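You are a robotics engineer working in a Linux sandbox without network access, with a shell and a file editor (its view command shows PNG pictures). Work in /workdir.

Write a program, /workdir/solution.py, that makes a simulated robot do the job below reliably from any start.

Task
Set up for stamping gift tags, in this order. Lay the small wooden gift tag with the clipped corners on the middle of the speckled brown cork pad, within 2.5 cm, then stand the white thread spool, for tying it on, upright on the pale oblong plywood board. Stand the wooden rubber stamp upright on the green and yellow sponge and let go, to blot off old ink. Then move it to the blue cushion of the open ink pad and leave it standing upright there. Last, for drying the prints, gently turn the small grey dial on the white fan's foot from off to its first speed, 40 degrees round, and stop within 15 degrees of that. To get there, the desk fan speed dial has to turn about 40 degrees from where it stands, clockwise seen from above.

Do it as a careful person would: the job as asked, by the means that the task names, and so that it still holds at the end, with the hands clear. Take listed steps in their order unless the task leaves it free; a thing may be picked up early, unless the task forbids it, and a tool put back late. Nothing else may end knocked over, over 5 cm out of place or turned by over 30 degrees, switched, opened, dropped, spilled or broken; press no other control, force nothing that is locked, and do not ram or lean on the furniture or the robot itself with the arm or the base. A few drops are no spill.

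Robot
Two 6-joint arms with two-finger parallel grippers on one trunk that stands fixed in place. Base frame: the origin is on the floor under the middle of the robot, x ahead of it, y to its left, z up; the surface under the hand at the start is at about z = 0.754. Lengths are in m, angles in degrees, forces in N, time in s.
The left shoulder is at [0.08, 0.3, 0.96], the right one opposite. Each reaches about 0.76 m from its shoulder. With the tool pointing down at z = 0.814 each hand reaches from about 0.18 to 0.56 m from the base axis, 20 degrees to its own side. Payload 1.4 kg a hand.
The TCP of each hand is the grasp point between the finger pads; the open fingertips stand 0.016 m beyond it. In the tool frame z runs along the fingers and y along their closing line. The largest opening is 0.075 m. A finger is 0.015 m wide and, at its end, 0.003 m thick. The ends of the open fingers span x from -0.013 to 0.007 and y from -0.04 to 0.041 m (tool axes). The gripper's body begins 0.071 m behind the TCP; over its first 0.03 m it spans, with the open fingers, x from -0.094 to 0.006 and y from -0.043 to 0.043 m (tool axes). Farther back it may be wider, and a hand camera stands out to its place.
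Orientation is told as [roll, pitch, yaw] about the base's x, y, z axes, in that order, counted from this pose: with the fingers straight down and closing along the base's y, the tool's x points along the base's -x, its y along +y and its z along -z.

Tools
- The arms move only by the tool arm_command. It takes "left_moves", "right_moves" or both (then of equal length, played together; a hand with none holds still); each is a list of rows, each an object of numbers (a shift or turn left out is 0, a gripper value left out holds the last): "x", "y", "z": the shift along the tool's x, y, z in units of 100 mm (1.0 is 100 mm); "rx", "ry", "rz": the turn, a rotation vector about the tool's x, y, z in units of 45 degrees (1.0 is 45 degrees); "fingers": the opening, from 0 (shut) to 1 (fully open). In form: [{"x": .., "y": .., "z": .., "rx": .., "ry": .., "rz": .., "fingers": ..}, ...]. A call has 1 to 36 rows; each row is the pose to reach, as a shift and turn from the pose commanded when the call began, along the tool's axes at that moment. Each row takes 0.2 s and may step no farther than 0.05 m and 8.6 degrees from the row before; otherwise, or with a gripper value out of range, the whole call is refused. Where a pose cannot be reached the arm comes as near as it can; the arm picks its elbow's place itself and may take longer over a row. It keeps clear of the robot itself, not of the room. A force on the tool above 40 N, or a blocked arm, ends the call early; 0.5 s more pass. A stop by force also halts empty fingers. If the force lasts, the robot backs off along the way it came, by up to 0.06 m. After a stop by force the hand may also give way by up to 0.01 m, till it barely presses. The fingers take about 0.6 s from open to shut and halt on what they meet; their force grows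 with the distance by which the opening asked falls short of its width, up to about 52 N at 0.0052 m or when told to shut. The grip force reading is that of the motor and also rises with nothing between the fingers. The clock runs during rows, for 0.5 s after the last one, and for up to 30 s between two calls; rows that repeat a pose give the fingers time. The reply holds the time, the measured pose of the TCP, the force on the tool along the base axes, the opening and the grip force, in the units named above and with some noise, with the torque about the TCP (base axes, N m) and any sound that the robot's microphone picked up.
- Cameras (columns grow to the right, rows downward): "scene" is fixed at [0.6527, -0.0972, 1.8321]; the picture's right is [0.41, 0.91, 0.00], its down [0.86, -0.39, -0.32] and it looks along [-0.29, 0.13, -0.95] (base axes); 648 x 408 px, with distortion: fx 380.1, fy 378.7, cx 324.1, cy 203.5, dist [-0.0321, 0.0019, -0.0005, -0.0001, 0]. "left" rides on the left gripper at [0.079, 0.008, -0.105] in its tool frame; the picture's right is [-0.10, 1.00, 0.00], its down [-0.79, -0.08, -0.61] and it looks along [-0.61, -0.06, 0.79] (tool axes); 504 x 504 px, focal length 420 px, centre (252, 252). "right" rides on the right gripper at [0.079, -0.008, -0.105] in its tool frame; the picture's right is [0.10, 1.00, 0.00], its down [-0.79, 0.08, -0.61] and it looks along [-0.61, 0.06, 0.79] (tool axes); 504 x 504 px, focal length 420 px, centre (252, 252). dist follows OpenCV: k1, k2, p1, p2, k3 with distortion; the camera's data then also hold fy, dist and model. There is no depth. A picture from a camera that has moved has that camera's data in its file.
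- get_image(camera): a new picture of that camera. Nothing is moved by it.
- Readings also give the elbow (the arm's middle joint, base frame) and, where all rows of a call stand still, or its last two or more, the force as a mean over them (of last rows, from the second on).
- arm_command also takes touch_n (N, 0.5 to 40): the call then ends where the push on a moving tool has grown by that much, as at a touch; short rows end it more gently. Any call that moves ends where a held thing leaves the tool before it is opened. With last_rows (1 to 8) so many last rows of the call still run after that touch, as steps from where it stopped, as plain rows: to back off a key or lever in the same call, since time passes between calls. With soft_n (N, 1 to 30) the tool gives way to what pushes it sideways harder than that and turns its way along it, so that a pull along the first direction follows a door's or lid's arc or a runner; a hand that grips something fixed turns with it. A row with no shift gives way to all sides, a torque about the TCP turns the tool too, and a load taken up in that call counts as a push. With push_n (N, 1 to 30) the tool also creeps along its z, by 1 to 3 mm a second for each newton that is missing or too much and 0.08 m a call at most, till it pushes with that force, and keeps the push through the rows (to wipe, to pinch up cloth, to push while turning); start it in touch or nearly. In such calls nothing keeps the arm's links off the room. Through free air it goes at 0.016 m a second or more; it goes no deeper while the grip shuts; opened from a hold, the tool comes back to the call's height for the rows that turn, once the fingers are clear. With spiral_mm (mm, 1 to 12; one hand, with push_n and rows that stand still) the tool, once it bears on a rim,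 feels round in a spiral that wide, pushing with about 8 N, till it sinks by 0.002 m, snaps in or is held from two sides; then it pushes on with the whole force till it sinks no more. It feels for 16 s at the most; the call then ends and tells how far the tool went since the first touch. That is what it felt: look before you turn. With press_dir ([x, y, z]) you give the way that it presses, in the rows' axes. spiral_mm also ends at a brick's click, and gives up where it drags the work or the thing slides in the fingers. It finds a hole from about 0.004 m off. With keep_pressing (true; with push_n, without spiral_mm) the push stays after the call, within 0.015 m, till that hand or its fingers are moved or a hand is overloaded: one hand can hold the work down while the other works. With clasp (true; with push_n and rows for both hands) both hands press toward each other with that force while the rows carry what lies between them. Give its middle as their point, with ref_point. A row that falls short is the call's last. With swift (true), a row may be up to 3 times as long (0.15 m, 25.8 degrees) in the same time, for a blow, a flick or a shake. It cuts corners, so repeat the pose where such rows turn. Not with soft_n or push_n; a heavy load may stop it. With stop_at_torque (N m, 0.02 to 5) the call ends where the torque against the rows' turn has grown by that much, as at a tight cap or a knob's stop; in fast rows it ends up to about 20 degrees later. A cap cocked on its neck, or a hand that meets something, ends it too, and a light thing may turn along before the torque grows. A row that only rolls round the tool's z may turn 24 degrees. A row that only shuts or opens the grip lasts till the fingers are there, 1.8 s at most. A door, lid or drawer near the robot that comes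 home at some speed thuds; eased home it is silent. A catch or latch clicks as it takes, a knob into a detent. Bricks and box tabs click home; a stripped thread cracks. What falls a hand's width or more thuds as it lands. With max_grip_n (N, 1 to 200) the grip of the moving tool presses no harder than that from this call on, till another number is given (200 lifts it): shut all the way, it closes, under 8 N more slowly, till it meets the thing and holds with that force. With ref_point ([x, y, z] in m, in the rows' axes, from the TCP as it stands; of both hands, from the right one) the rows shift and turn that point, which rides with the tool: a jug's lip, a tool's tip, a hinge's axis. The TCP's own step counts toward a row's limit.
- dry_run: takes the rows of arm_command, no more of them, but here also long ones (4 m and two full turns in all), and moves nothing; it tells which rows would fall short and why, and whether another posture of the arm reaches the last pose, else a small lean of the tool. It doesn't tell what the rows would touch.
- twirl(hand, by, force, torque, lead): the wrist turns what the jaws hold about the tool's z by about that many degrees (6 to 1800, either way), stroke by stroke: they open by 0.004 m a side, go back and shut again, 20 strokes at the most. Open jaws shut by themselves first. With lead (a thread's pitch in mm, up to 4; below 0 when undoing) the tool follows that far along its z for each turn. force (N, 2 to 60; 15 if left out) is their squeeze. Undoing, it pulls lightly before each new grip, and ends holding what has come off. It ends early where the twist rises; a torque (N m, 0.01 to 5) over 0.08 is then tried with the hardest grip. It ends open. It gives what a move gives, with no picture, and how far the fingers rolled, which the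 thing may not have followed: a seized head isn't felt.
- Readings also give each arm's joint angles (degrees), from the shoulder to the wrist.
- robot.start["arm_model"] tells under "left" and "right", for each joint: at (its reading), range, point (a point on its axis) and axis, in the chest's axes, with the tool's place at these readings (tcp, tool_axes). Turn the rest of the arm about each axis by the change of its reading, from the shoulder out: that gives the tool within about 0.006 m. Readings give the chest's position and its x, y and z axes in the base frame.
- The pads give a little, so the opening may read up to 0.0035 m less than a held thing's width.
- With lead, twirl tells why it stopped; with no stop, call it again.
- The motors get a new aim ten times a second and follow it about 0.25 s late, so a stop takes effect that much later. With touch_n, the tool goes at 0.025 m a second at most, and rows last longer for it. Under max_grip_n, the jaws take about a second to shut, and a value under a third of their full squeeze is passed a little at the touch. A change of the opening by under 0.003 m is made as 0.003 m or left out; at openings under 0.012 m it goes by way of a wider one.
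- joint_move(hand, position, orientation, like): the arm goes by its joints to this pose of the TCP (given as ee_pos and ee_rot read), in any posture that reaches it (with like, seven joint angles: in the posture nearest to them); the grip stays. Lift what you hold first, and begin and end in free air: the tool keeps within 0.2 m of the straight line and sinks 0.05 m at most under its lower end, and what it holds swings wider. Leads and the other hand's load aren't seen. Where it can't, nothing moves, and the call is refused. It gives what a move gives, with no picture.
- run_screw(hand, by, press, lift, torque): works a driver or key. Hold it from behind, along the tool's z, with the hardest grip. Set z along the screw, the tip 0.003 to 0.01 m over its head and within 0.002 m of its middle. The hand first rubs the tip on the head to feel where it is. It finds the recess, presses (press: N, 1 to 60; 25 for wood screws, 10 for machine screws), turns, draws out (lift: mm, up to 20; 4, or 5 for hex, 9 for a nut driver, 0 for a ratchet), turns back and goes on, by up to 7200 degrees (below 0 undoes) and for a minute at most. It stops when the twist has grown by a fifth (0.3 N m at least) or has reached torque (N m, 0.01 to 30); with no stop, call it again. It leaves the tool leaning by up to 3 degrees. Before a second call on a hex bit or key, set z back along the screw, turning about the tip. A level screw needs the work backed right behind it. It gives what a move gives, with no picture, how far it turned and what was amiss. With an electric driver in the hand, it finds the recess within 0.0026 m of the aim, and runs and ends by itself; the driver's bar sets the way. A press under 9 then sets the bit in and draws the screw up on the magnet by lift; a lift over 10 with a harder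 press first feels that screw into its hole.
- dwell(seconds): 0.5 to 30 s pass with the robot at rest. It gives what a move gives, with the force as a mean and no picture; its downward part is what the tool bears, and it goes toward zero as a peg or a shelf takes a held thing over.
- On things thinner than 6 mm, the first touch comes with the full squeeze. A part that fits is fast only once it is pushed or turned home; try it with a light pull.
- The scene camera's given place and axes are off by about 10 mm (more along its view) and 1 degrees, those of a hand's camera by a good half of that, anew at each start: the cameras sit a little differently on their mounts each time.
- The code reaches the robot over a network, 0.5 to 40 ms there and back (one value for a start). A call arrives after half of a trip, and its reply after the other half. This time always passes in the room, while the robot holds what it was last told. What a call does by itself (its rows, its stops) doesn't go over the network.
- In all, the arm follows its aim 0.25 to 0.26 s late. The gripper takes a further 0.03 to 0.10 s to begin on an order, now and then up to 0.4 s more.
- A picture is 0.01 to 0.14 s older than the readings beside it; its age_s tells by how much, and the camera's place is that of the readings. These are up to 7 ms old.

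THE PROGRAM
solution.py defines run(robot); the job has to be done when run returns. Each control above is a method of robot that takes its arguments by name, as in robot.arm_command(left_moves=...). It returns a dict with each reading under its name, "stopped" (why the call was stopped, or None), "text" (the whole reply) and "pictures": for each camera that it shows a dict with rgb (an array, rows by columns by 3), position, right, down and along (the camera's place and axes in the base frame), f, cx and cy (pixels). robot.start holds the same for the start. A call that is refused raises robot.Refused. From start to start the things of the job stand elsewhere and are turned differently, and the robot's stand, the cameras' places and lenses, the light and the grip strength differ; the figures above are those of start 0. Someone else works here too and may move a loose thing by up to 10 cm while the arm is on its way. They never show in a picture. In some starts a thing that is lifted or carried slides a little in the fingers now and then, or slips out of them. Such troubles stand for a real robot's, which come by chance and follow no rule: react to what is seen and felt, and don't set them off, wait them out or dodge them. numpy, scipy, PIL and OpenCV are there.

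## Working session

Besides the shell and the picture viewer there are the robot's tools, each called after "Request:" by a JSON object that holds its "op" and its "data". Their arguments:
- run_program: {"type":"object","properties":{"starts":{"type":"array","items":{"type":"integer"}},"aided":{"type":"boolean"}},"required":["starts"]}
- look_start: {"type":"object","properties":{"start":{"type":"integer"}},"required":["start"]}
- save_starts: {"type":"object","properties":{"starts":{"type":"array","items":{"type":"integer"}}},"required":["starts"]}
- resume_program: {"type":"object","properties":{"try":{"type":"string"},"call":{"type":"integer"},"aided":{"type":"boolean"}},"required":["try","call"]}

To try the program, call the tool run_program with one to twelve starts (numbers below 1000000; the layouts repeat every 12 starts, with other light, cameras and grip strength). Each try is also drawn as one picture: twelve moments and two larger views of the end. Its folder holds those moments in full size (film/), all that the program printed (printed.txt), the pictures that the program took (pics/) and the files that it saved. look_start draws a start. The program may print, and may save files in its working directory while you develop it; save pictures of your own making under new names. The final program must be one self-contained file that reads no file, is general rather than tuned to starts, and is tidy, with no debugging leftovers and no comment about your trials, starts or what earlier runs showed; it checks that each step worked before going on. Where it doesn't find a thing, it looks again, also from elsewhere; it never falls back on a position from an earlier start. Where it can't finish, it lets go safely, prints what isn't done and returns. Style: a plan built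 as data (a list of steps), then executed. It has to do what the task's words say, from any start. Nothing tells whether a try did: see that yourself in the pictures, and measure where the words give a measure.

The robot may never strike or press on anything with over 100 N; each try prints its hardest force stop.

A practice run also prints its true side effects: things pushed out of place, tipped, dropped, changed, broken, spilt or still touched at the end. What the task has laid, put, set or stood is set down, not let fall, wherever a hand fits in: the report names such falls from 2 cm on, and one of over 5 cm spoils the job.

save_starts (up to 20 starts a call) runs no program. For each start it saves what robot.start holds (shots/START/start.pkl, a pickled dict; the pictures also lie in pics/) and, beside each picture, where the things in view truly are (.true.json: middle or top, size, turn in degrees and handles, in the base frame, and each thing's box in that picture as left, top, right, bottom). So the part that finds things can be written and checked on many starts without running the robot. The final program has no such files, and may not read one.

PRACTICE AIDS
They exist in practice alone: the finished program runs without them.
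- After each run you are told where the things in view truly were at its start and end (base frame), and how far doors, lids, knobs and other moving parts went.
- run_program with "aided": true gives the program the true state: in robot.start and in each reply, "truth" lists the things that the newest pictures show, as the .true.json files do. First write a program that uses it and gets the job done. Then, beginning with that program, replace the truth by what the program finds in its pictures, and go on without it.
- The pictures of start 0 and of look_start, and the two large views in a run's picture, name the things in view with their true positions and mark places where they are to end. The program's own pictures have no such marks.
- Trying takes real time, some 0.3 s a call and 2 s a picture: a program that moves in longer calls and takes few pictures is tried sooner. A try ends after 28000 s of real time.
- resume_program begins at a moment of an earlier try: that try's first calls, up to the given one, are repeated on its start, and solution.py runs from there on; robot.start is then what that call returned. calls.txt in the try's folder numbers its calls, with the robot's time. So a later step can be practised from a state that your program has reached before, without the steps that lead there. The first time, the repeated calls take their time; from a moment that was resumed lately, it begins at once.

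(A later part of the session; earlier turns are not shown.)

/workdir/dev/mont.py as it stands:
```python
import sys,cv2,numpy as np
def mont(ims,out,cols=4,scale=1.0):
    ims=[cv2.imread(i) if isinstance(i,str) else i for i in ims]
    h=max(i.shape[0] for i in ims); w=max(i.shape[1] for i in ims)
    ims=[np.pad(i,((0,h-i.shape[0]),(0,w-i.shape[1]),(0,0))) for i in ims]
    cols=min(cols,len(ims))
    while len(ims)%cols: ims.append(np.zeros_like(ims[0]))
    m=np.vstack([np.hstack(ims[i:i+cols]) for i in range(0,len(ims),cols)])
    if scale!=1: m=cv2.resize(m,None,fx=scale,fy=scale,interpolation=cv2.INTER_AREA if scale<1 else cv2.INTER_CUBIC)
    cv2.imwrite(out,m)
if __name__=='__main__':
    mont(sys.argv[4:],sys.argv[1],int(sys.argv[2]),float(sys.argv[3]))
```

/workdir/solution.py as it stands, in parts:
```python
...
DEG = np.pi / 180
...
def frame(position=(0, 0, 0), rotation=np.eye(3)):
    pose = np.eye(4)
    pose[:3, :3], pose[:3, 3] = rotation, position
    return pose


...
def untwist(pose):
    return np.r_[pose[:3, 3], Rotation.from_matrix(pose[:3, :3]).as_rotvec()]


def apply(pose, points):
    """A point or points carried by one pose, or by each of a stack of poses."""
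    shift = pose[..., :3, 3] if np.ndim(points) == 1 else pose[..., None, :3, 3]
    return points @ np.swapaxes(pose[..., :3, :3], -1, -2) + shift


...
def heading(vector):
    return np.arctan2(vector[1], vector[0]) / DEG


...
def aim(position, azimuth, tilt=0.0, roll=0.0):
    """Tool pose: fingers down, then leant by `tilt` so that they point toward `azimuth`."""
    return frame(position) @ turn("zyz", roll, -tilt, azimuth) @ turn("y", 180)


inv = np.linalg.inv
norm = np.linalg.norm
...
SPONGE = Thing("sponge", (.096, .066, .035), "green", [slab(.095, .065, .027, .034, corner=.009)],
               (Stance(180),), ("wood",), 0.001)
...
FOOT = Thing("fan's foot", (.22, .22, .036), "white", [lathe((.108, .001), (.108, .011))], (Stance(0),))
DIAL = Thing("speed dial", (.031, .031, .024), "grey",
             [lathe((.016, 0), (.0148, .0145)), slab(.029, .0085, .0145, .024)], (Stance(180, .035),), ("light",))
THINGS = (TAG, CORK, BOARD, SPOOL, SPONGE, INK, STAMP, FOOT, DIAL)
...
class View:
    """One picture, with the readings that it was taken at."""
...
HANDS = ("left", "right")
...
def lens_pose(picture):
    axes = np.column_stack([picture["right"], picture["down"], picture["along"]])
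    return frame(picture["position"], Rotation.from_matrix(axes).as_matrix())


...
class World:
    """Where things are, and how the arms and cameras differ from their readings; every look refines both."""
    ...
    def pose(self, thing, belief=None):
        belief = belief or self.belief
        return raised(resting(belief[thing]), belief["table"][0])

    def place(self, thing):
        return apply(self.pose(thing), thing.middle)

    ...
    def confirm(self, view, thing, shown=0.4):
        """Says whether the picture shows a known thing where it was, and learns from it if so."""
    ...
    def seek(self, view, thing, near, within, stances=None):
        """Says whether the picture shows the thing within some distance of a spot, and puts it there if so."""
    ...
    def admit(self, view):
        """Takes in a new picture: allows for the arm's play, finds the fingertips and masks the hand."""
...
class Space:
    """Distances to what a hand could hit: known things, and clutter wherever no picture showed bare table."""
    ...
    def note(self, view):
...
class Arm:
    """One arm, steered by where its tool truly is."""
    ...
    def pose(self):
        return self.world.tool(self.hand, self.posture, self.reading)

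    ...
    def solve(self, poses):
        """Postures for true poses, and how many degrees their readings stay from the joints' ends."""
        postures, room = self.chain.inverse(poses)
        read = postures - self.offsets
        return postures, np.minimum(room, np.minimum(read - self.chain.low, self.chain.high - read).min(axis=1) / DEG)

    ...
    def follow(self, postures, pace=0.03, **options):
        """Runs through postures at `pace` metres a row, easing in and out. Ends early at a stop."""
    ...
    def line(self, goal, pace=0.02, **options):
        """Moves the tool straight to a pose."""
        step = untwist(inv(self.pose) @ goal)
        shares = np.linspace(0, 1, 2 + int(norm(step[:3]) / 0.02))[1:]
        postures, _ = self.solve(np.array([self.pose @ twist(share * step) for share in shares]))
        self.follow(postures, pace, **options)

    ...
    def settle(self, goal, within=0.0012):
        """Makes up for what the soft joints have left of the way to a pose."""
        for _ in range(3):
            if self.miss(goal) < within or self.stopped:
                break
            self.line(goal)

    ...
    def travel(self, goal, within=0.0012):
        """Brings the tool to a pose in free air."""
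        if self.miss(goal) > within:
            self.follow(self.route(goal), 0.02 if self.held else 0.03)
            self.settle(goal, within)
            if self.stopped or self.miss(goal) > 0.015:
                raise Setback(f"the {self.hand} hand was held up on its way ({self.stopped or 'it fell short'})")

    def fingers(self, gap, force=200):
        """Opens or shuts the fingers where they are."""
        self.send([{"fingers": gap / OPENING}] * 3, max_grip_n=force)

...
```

Request:
{"op": "run_program", "data": {"starts": [0], "aided": true}}

```text
start 0: the program crashed; ended at 152 s after 110 calls; force stops 0; side effects: none; picture: runs/008_start0/film.png
truly, at the start (base frame, m): plywood gift tag middle [0.442, 0.158, 0.762], turned -90.0 degrees; cork pad middle [0.407, 0.273, 0.769], turned -99.0 degrees; thread spool middle [0.267, 0.217, 0.781], turned -157.0 degrees; plywood base board middle [0.637, 0.373, 0.764], turned 75.0 degrees; rubber stamp middle [0.269, -0.205, 0.799], turned -136.0 degrees; sponge middle [0.279, -0.114, 0.776]; ink top [0.705, 0.174, 0.774], turned 117.0 degrees; desk fan speed dial middle [0.665, -0.18, 0.807], turned to 0.0 degrees (shut 0.0, open 120.0); ice-cream stick middle [0.519, 0.455, 0.806], turned -65.0 degrees; rough wood block middle [0.512, 0.478, 0.782], turned -77.0 degrees; hot glue gun middle [0.515, -0.054, 0.81], turned 142.0 degrees; ink pad middle [0.673, 0.158, 0.768], turned 117.0 degrees; desk fan vanes middle [0.693, -0.18, 1.025], turned to 0.0 degrees (shut 0.0, open 180.0); desk fan middle [0.735, -0.18, 0.959], turned -90.0 degrees; marker pen middle [0.745, 0.29, 0.769], turned -104.0 degrees; pin tin middle [0.775, 0.47, 0.768], turned -90.0 degrees
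truly, at the end (base frame, m): plywood gift tag middle [0.443, 0.156, 0.762], turned -91.0 degrees; cork pad middle [0.464, 0.287, 0.769], turned -100.0 degrees; thread spool middle [0.267, 0.217, 0.781], turned -157.0 degrees; plywood base board middle [0.637, 0.373, 0.764], turned 75.0 degrees; rubber stamp middle [0.269, -0.205, 0.799], turned -136.0 degrees; sponge middle [0.279, -0.114, 0.776]; ink top [0.705, 0.174, 0.774], turned 117.0 degrees; desk fan speed dial middle [0.671, -0.171, 0.807], turned to 0.1 degrees (shut 0.0, open 120.0); desk fan middle [0.741, -0.175, 0.959], turned -94.0 degrees; hot glue gun middle [0.515, -0.054, 0.81], turned 142.0 degrees; desk fan vanes middle [0.7, -0.172, 1.025], turned to 0.3 degrees (shut 0.0, open 180.0); desk fan cord middle [0.888, -0.089, 0.772]; glue gun cord middle [0.787, 0.062, 0.776]; rough wood block middle [0.512, 0.478, 0.782], turned -77.0 degrees; ice-cream stick middle [0.519, 0.455, 0.806], turned -65.0 degrees; ink pad middle [0.673, 0.158, 0.768], turned 117.0 degrees
truly, parts that move: desk fan speed dial turns from 0 (shut) to 120 (open) degrees: 0 at the start, 0 to 19.8 on the way, 0.1 at the end; desk fan vanes turns from 0 (shut) to 180 (open) degrees: 0 at the start, -0.4 to 0.6 on the way, 0.3 at the end; glue gun trigger slides from 0 (shut) to 12 (open) mm: -0 at the start, -0 to -0 on the way, -0 at the end; glue gun switch slides from 0 (shut) to 8 (open) mm: 0 at the start, 0 to 0 on the way, 0 at the end
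), (61, 0, 8), (59, 0, 8), (51, -14, 8)]
-10 [(62, -16, 2), (63, -7, 6), (64, 3, 9), (58, 0, 9), (48, -14, 7)]
-5 [(63, -14, 2), (64, -4, 6), (65, 6, 8), (56, 0, 5), (46, -14, 5)]
0 [(63, -13, -1), (65, -3, 1), (64, 7, 3), (54, 0, -3), (44, -14, -3)]
5 [(63, -15, 0), (65, -6, 0), (63, 4, 4), (53, 0, -4), (43, -14, -6)]
10 [(64, -18, 3), (65, -8, 0), (63, 2, -1), (53, 0, -8), (43, -14, -2)]
15 [(64, -20, 4), (65, -11, 8), (63, -1, 4), (53, 0, -1), (43, -14, 3)]
20 [(63, -23, 2), (65, -14, 6), (64, -4, 10), (54, 0, 8), (44, -14, 9)]
25 [(63, -25, 2), (64, -16, 6), (65, -7, 10), (56, 0, 9), (46, -14, 9)]
30 [(62, -27, 2), (63, -19, 6), (64, -10, 10), (58, 0, 9), (48, -14, 6)]
35 [(61, -29, -7), (62, -22, -1), (61, -13, 3), (59, -3, 4), (51, -14, 0)]
40 [(59, -32, -15), (58, -24, -9), (56, -16, -8), (54, -7, -7), (52, -14, -5)]
at dial tips [51.6077 51.3775 40.9199 40.6896] f [-6.6 -3.4  4.4] stop None gap 0.0499
[-0.0058 -0.0027  0.0007  0.0081 -0.0167 -0.001 ]
shut tips [51.5683 51.6118 40.8689 40.9125] f [-6.5 -4.2  4.6] stop None gap 0.031
right [] [0.0]
turned tips [49.8599 50.1286 39.1497 39.4183] f [-1.8 -4.8  2.1] stop None gap 0.031
[-0.0041  0.0025  0.0008 -0.0248 -0.0208 -0.0031] 4.594392238929866
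right [] [2.7]
right ["fan's foot", 'speed dial'] [15.3]
dial [ 0.6731 -0.1896  0.035 ] 0.38842935919014326
at dial tips [52.2426 51.8626 41.5166 41.1366] f [-4.4 -1.7  5.2] stop None gap 0.0502
[-0.0062 -0.0045  0.0007  0.0171 -0.0237  0.0003]
shut tips [47.9452 49.8485 37.2869 39.1902] f [-6.5 -3.8  4.9] stop None gap 0.0308
right [] [19.0]
turned tips [47.5304 49.0809 36.8372 38.3877] f [-16.2  -5.3   6.7] stop None gap 0.0308
[ 0.0034  0.0279 -0.0097 -0.0948 -0.0181  0.0075] -1.9197519241712975
right [] [19.8]
right ['speed dial!'] [0.0]
dial [ 0.6792 -0.1608  0.0351] 167.1045642714966
Traceback (most recent call last):
  File "solution.py", line 857, in run
    g=grip(az0); a.travel(g@frame([0,0,-0.04])); a.line(g); a.settle(g); show(a,'at dial'); print(untwist(inv(g)@a.pose))
                 ~~~~~~~~^^^^^^^^^^^^^^^^^^^^^^
  File "solution.py", line 800, in travel
    raise Setback(f"the {self.hand} hand was held up on its way ({self.stopped or 'it fell short'})")
<run_path>.Setback: the right hand was held up on its way (it fell short)
```

```bash
cd /workdir; head -50 runs/008_start0/printed.txt; ls runs/008_start0/pics; cd runs/008_start0/pics; python3 ../../../dev/mont.py /workdir/v/a.png 4 0.8 $(ls *_right.png *_left.png | sort | tail -14 | head -16)
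```

```text
scene ['gift tag!', 'cork pad!', 'plywood board!', 'thread spool!', 'sponge!', 'ink cushion!', 'rubber stamp!'] [0.0]
left ['cork pad'] [0.0]
left ['gift tag!'] [0.0]
room [39.8206]
hover tips [5.8111 5.7973 5.828  5.8142] f [0.9 0.3 0.3] stop None gap 0.075
[ 0.395  -0.3318  5.7719]
0 tips [5.6797 5.7977 5.676  5.794 ] f [0.1 0.1 0.3] stop None gap 0.075
1 tips [5.3587 5.7404 5.3566 5.7383] f [ 2.3 -0.4 -0.2] stop None gap 0.075
2 tips [5.2935 5.6761 5.2697 5.6523] f [0.5 0.4 1.1] stop None gap 0.075
3 tips [4.353  5.1302 4.3099 5.0871] f [ 0.  -0.6  0.4] stop None gap 0.075
4 tips [4.0586 4.8367 4.0158 4.794 ] f [-0.3  0.6  1.1] stop None gap 0.075
5 tips [3.227  4.137  3.1636 4.0736] f [-1.7  0.6  1.4] stop None gap 0.075
6 tips [3.133  4.043  3.0686 3.9785] f [0.5 0.  2.8] stop None gap 0.075
7 tips [3.1275 4.0384 3.0643 3.9752] f [-0.4  0.7  3.4] stop None gap 0.075
8 tips [3.1412 4.0521 3.077  3.9879] f [ 1.4 -0.5  4.7] stop None gap 0.075
9 tips [3.0087 3.9195 2.9664 3.8773] f [0.  1.1 5. ] stop None gap 0.075
10 tips [2.9286 3.8366 2.8852 3.7933] f [-1.4  1.1  6.1] stop None gap 0.075
11 tips [2.9286 3.8366 2.8852 3.7933] f [-0.6  0.4  6.2] stop None gap 0.075
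up tips [21.0969 21.0877 21.0709 21.0617] f [ 0.4 -0.7 -1.5] stop None gap 0.075
touch4 tips [3.4238 6.0486 3.2381 5.8629] f [-0.1  0.4 -0.5] stop stopped in row 10 (left hand): the force on the tool changed by as much as was asked; the commanded pose now lies on the row's line, as far along as the tool got gap 0.075
up tips [21.7149 22.2294 21.6914 22.2059] f [ 3.7 -0.4 -0.6] stop None gap 0.075
touch6 tips [3.6052 4.389  3.499  4.2827] f [-1.3  0.1 -0.4] stop stopped in row 16 (left hand): the force on the tool changed by as much as was asked; the commanded pose now lies on the row's line, as far along as the tool got gap 0.075
shut tips [4.6367 5.0465 4.5525 4.9624] f [ 0.5 -0.3  0.9] stop None gap 0.0592
left ['gift tag'] [0.0]
lift tips [41.469  40.3605 41.6018 40.4933] f [-0.5  0.8 -1.4] stop None gap 0.0592
left [] [0.0]
down tips [21.2147 22.0868 21.1236 21.9957] f [ 2.1 -0.4 -1.8] stop stopped in row 3 (left hand): the force on the tool changed by as much as was asked; the commanded pose now lies on the row's line, as far along as the tool got gap 0.0592
right ['sponge'] [0.0]
right ["fan's foot!"] [0.0]
right ['speed dial!'] [0.0]
right ["fan's foot", 'speed dial'] [0.0]
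right [] [0.0]
dial [ 0.671  -0.1903  0.035  -0.003   0.0007 -0.002  -0.    ] [ 0.7364 -0.1916  0.7645]
-30 [(54, -26, -5), (50, -18, -5), (47, -8, -5), (44, 0, -4), (41, -14, -5)]
-25 [(57, -24, -3), (54, -15, 0), (51, -5, 4), (49, 0, 5), (46, -14, 1)]
-20 [(59, -21, -1), (59, -12, 3), (56, -3, 5), (54, 0, 4), (52, -14, 5)]
-15 [(61, -19, 2), (62, -10, 6), (61, 0, 8), (59, 0, 8), (51, -14, 8)]
-10 [(62, -16, 2), (63, -7, 6), (64, 3, 9), (58, 0, 9), (48, -14, 7)]
-5 [(63, -14, 2), (64, -4, 6), (65, 6, 8), (56, 0, 5), (46, -14, 5)]
0 [(63, -13, -1), (65, -3, 1), (64, 7, 3), (54, 0, -3), (44, -14, -3)]
5 [(63, -15, 0), (65, -6, 0), (63, 4, 4), (53, 0, -4), (43, -14, -6)]
10 [(64, -18, 3), (65, -8, 0), (63, 2, -1), (53, 0, -8), (43, -14, -2)]
15 [(64, -20, 4), (65, -11, 8), (63, -1, 4), (53, 0, -1), (43, -14, 3)]
20 [(63, -23, 2), (65, -14, 6), (64, -4, 10), (54, 0, 8), (44, -14, 9)]
25 [(63, -25, 2), (64, -16, 6), (65, -7, 10), (56, 0, 9), (46, -14, 9)]
30 [(62, -27, 2), (63, -19, 6), (64, -10, 10), (58, 0, 9), (48, -14, 6)]
35 [(61, -29, -7), (62, -22, -1), (61, -13, 3), (59, -3, 4), (51, -14, 0)]
40 [(59, -32, -15), (58, -24, -9), (56, -16, -8), (54, -7, -7), (52, -14, -5)]
at dial tips [51.6077 51.3775 40.9199 40.6896] f [-6.6 -3.4  4.4] stop None gap 0.0499
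[-0.0058 -0.0027  0.0007  0.0081 -0.0167 -0.001 ]
000_left.json
000_left.png
000_right.json
000_right.png
000_scene.json
000_scene.png
004_scene.json
004_scene.png
010_left.json
010_left.png
016_left.json
016_left.png
052_left.json
052_left.png
054_left.json
054_left.png
066_right.json
066_right.png
069_right.json
069_right.png
073_right.json
073_right.png
076_right.json
076_right.png
083_right.json
083_right.png
096_right.json
096_right.png
098_right.json
098_right.png
107_right.json
107_right.png
117_right.json
117_right.png
120_right.json
120_right.png
128_right.json
128_right.png
```

View /workdir/v/a.png

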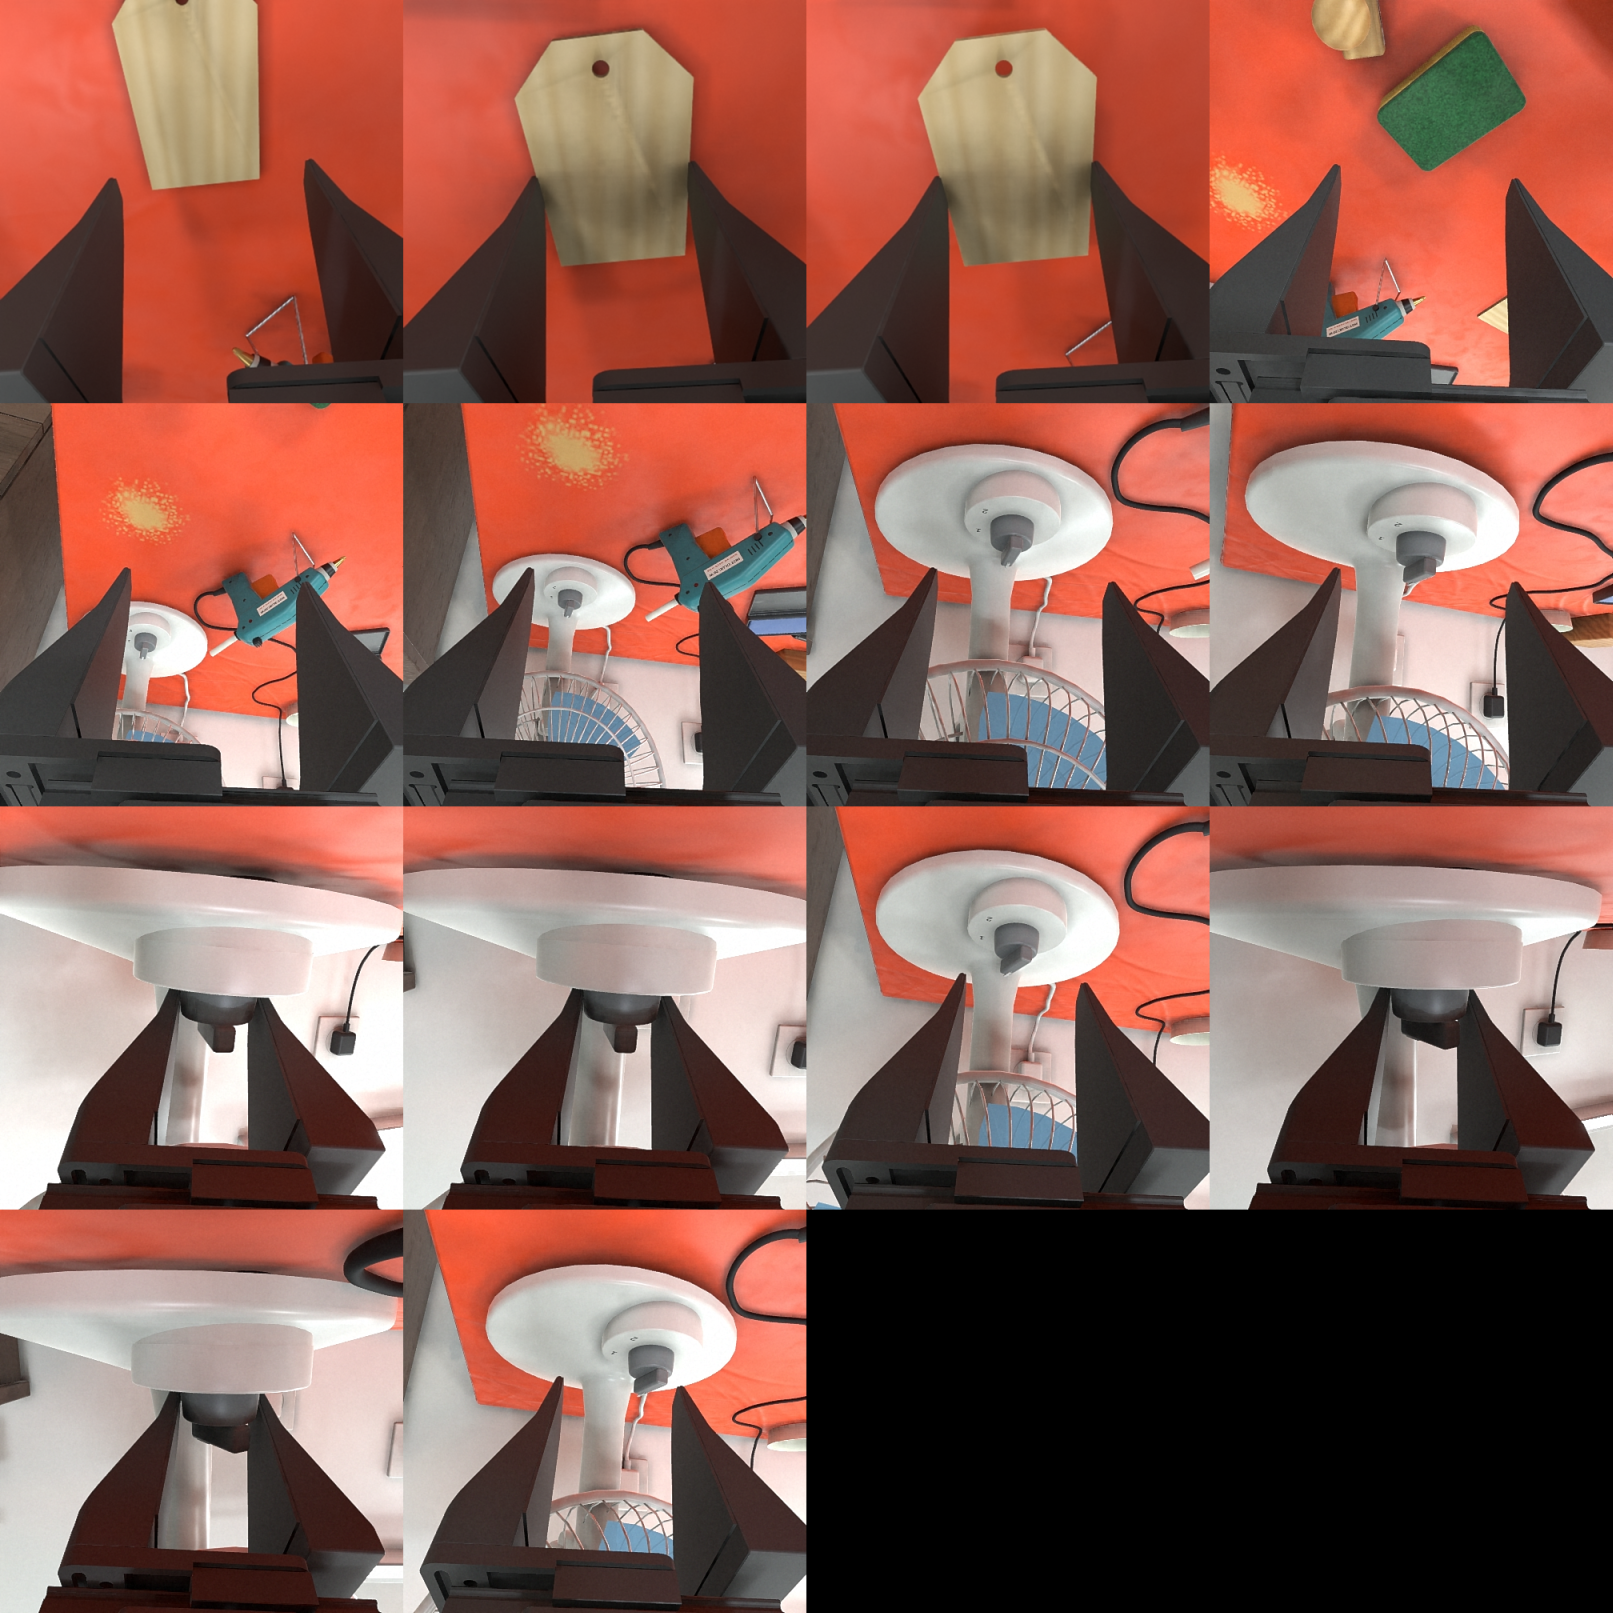

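```bash
cd /workdir; cat > dev/x0.py <<'E'
import pickle
np.set_printoptions(precision=4,suppress=True,linewidth=170)
def setup(robot):
    global w,sp,A,snap,show,viewpose,rad
    w=World(robot.start); sp=Space(w); A={h:Arm(robot,w,sp,h) for h in HANDS}
    def snap(cam,seek=(),learn=True):
        r=robot.get_image(camera=cam); pic=r['pictures'][cam]; got=[]
        if learn:
            v=View(cam,pic) if cam=='scene' else View(cam,pic,A[cam].posture,lens_pose(pic)@inv(w.mounts[cam]),A[cam].gap)
            w.admit(v); got=[t.name for t in THINGS if w.confirm(v,t,0.85)]
            for t,near,within in seek:
                if t.name not in got and w.seek(v,t,np.array(near),within): got.append(t.name+'!')
            sp.note(v)
        print('   ',cam,got,[(t.get('now',t.get('yaw')),t.get('tilt'),t['centre']) for t in r.get('truth',[]) if t['name'] in('desk fan speed dial','desk fan')])
    def show(a,tag,g=None):
        tips=apply(a.pose,np.array([[x,y,.016] for x in(-.008,.004) for y in(-a.gap/2,a.gap/2)]))
        e='' if g is None else (np.round((a.pose-g)[:3,3]*1000,1),np.round(untwist(inv(g)@a.pose)[3:]/DEG,1))
        print(tag,'tip',np.round((tips[:,2].min()-w.table)*1000,1),'f',a.force,a.stopped or '','gap',a.gap,*e)
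    def viewpose(a,t,az,tilt,d,row=130):
        R=aim([0,0,0],az,tilt); ray=np.array([0,(row-252)/420,1]); ray/=norm(ray)
        return frame(w.place(t)-apply(R@w.mounts[a.hand],ray*d))@R
    def rad(a,t): return heading(w.place(t)-a.chain.base)
    for h in HANDS: A[h].follow(A[h].solve(aim([0.25,0.55 if h=='left' else -0.55,0.95],50 if h=='left' else -50))[0])
    snap('scene',[(t,(0.45,0.05),0.45) for t in THINGS[:7]])
E
cat > dev/x2.py <<'E'
def run(robot):
    setup(robot)
    a=A['right']; L=A['left']
    a.travel(viewpose(a,SPONGE,rad(a,SPONGE),0,0.25)); snap('right')
    a.travel(aim([0.36,-0.18,0.98],10,15)); snap('right',[(FOOT,(0.7,-0.2),0.3)])
    a.travel(aim([0.40,-0.2,0.95],10,25)); snap('right',[(DIAL,w.place(FOOT),0.1)])
    for az,tilt,d in ((0,35,0.26),(0,35,0.2)):
        a.travel(viewpose(a,DIAL,rad(a,DIAL)+az,tilt,d,170)); snap('right')
    print('dial',w.belief[DIAL],w.place(FOOT))
    L.travel(aim([0.45,0.2,0.99],-30,30)); L.travel(aim([0.60,0.08,0.93],-85,58))
    def grip(az,tilt=63,h=0.014): return aim(w.pose(DIAL)[:3,3]+[0,0,h],az,tilt)@frame([0.001,0,-0.009])
    a.fingers(0.05)
    g=grip(20); a.travel(g@frame([0,0,-0.05])); show(a,'pre',g); snap('left',learn=False)
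    a.line(g); show(a,'in',g); a.settle(g); show(a,'settled',g); snap('left',learn=False)
    g=grip(16); a.line(g); show(a,'preload',g); snap('left',learn=False)
    a.fingers(0,30); show(a,'shut',g); snap('left',learn=False); snap('right',learn=False)
    for az in (12,8,4,0,-4,-8):
        g0=g; g=grip(az); a.line(g@inv(g0)@a.pose); show(a,az,g); print('   ',np.round((a.posture+a.offsets-a.solve(g)[0][0])/DEG,1)); snap('left',learn=False)
    a.fingers(0.05); show(a,'open',g); snap('left',learn=False)
    a.line(a.pose@frame([0,0,-0.05])); snap('left',learn=False)
    robot.dwell(seconds=3); snap('left',learn=False)
E
cat src/[a-f]_*.py dev/x0.py dev/x2.py > solution.py
```

```text
(no output)
```

Request:
{"op": "run_program", "data": {"starts": [0], "aided": true}}

```text
start 0: the program ran to its end; ended at 81 s after 68 calls; force stops 0; side effects: none; picture: runs/009_start0/film.png
truly, at the start (base frame, m): plywood gift tag middle [0.442, 0.158, 0.762], turned -90.0 degrees; cork pad middle [0.407, 0.273, 0.769], turned -99.0 degrees; thread spool middle [0.267, 0.217, 0.781], turned -157.0 degrees; plywood base board middle [0.637, 0.373, 0.764], turned 75.0 degrees; rubber stamp middle [0.269, -0.205, 0.799], turned -136.0 degrees; sponge middle [0.279, -0.114, 0.776]; ink top [0.705, 0.174, 0.774], turned 117.0 degrees; desk fan speed dial middle [0.665, -0.18, 0.807], turned to 0.0 degrees (shut 0.0, open 120.0); ice-cream stick middle [0.519, 0.455, 0.806], turned -65.0 degrees; rough wood block middle [0.512, 0.478, 0.782], turned -77.0 degrees; hot glue gun middle [0.515, -0.054, 0.81], turned 142.0 degrees; ink pad middle [0.673, 0.158, 0.768], turned 117.0 degrees; desk fan vanes middle [0.693, -0.18, 1.025], turned to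 0.0 degrees (shut 0.0, open 180.0); desk fan middle [0.735, -0.18, 0.959], turned -90.0 degrees; marker pen middle [0.745, 0.29, 0.769], turned -104.0 degrees; pin tin middle [0.775, 0.47, 0.768], turned -90.0 degrees
truly, at the end (base frame, m): plywood gift tag middle [0.442, 0.158, 0.762], turned -90.0 degrees; cork pad middle [0.407, 0.273, 0.769], turned -99.0 degrees; thread spool middle [0.267, 0.217, 0.781], turned -157.0 degrees; plywood base board middle [0.637, 0.373, 0.764], turned 75.0 degrees; rubber stamp middle [0.269, -0.205, 0.799], turned -136.0 degrees; sponge middle [0.279, -0.114, 0.776]; ink top [0.705, 0.174, 0.774], turned 117.0 degrees; desk fan speed dial middle [0.676, -0.193, 0.807], turned to 30.7 degrees (shut 0.0, open 120.0); hot glue gun middle [0.515, -0.054, 0.81], turned 142.0 degrees; glue gun switch middle [0.535, -0.069, 0.862], slid to 0.0 (shut 0.0, open 0.008); glue gun trigger middle [0.521, -0.058, 0.799], slid to -0.0 (shut 0.0, open 0.012); desk fan middle [0.745, -0.184, 0.959], turned -83.0 degrees; ink pad middle [0.673, 0.158, 0.768], turned 117.0 degrees; glue gun cord middle [0.788, 0.059, 0.776]; desk fan vanes middle [0.704, -0.189, 1.025], turned to -0.2 degrees (shut 0.0, open 180.0); desk fan cord middle [0.887, -0.086, 0.772]
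truly, parts that move: desk fan speed dial turns from 0 (shut) to 120 (open) degrees: 0 at the start, 0 to 30.7 on the way, 30.7 at the end; desk fan vanes turns from 0 (shut) to 180 (open) degrees: 0 at the start, -0.2 to 0.1 on the way, -0.2 at the end; glue gun trigger slides from 0 (shut) to 12 (open) mm: -0 at the start, -0 to -0 on the way, -0 at the end; glue gun switch slides from 0 (shut) to 8 (open) mm: 0 at the start, 0 to 0 on the way, 0 at the end
(-84.0, 3, [0.756, -0.184, 0.962])]
dial [ 0.6683 -0.1808  0.035   0.0065  0.0005 -0.0035 -0.    ] [ 0.7337 -0.1811  0.7636]
pre tip 62.6 f [ 2.2  0.2 -1.8]  gap 0.0499 [-43.1 -15.5  21.2] [0.  0.  0.1]
    left [] [(0.0, None, [0.677, -0.194, 0.807]), (-83.0, 0, [0.747, -0.185, 0.959])]
in tip 58.8 f [-7.9 -1.   3.1]  gap 0.0499 [ 2.7 -4.5 17.4] [ 1.1 -1.5 -0.4]
settled tip 47.8 f [-9.3 -2.   6.2]  gap 0.0499 [ 4.7 -2.3  6.4] [ 0.8 -1.2 -0.3]
    left [] [(0.0, None, [0.679, -0.194, 0.811]), (-82.0, 2, [0.754, -0.185, 0.961])]
preload tip 44.3 f [-4.  -1.8  5. ]  gap 0.0499 [ 3.1 -2.7  3. ] [ 0.3 -0.4 -0.4]
    left [] [(1.7, None, [0.678, -0.194, 0.809]), (-82.0, 1, [0.749, -0.185, 0.96])]
shut tip 39.4 f [-0.6 -3.   4.2]  gap 0.031 [  2.4 -10.9  -1.7] [ 1.8  0.3 -0.3]
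    left [] [(2.9, None, [0.677, -0.194, 0.807]), (-83.0, 0, [0.747, -0.185, 0.959])]
    right [] [(2.9, None, [0.677, -0.194, 0.807]), (-83.0, 0, [0.747, -0.185, 0.959])]
12 tip 39.3 f [ 1.9 -3.   4.2]  gap 0.031 [  2.6 -10.3  -1.7] [ 1.2  0.4 -0.6]
    [-0.8  0.3 -0.5  0.6  0.5 -1. ]
    left [] [(6.2, None, [0.677, -0.194, 0.807]), (-83.0, 0, [0.747, -0.185, 0.959])]
8 tip 39.4 f [ 2.3 -2.4  2.7]  gap 0.031 [  2.4 -10.5  -1.7] [ 0.8  0.2 -0.8]
    [-0.9  0.3 -0.3  0.1 -0.1 -1.2]
    left [] [(9.7, None, [0.677, -0.194, 0.807]), (-83.0, 0, [0.747, -0.185, 0.959])]
4 tip 39.7 f [ 2.6 -3.2  1.1]  gap 0.031 [  1.7 -10.2  -1.4] [ 0.8  0.  -0.6]
    [-1.   0.2 -0.  -0.3 -0.1 -1. ]
    left [] [(13.8, None, [0.677, -0.194, 0.807]), (-83.0, 0, [0.746, -0.185, 0.959])]
0 tip 39.9 f [ 4.  -3.2  0.6]  gap 0.0308 [  1.8 -10.1  -1.4] [ 0.7 -0.3 -0.5]
    [-1.   0.2  0.3 -0.9 -0.1 -1. ]
    left [] [(17.9, None, [0.677, -0.194, 0.807]), (-83.0, 0, [0.746, -0.185, 0.959])]
-4 tip 40.3 f [ 3.4 -3.9 -0.3]  gap 0.031 [  1.4 -10.4  -1.2] [ 0.6 -0.5  0.3]
    [-1.   0.1  0.7 -1.4 -0.3 -0.4]
    left [] [(22.5, None, [0.677, -0.194, 0.807]), (-83.0, 0, [0.746, -0.185, 0.959])]
-8 tip 40.1 f [ 2.8 -3.4 -0.1]  gap 0.031 [ 0.4 -9.6 -1.3] [ 0.2 -0.3  0.3]
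    [-1.  -0.1  1.  -1.4 -0.6 -0.3]
    left [] [(25.9, None, [0.676, -0.193, 0.807]), (-83.0, 0, [0.745, -0.185, 0.959])]
open tip 38.4 f [ 2.1 -2.4  2.7]  gap 0.0502 [-3.  -0.4 -3. ] [-0.1  0.1  0.1]
    left [] [(28.3, None, [0.676, -0.193, 0.807]), (-83.0, 0, [0.745, -0.184, 0.959])]
    left [] [(30.7, None, [0.676, -0.193, 0.807]), (-83.0, 0, [0.745, -0.184, 0.959])]
    left [] [(30.7, None, [0.676, -0.193, 0.807]), (-83.0, 0, [0.745, -0.184, 0.959])]
```

```bash
cd /workdir; head -8 runs/009_start0/printed.txt; cd runs/009_start0/pics; ls *.png | tr '\n' ' '; python3 ../../../dev/mont.py /workdir/v/a.png 4 0.8 $(ls *_right.png | sort | tail -4 | head -3) $(ls *_left.png | sort | sed -n '2p;3p;5p;8p;11p')
```

```text
    scene ['gift tag!', 'cork pad!', 'plywood board!', 'thread spool!', 'sponge!', 'ink cushion!', 'rubber stamp!'] [(0.0, None, [0.665, -0.18, 0.807])]
    right ['sponge'] [(0.0, None, [0.665, -0.18, 0.807])]
    right ["fan's foot!"] [(0.0, None, [0.665, -0.18, 0.807]), (-90.0, 0, [0.735, -0.18, 0.959])]
    right ['speed dial!'] [(0.0, None, [0.665, -0.18, 0.807]), (-90.0, 0, [0.735, -0.18, 0.959])]
    right ["fan's foot", 'speed dial'] [(0.0, None, [0.665, -0.18, 0.807]), (-90.0, 0, [0.735, -0.18, 0.959])]
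    right [] [(0.0, None, [0.678, -0.192, 0.814]), (-84.0, 3, [0.756, -0.184, 0.962])]
dial [ 0.6683 -0.1808  0.035   0.0065  0.0005 -0.0035 -0.    ] [ 0.7337 -0.1811  0.7636]
pre tip 62.6 f [ 2.2  0.2 -1.8]  gap 0.0499 [-43.1 -15.5  21.2] [0.  0.  0.1]
000_left.png 000_right.png 000_scene.png 004_scene.png 009_right.png 015_right.png 020_right.png 026_right.png 032_right.png 049_left.png 055_left.png 057_left.png 060_left.png 061_right.png 063_left.png 065_left.png 067_left.png 070_left.png 072_left.png 074_left.png 076_left.png 079_left.png 081_left.png 
```

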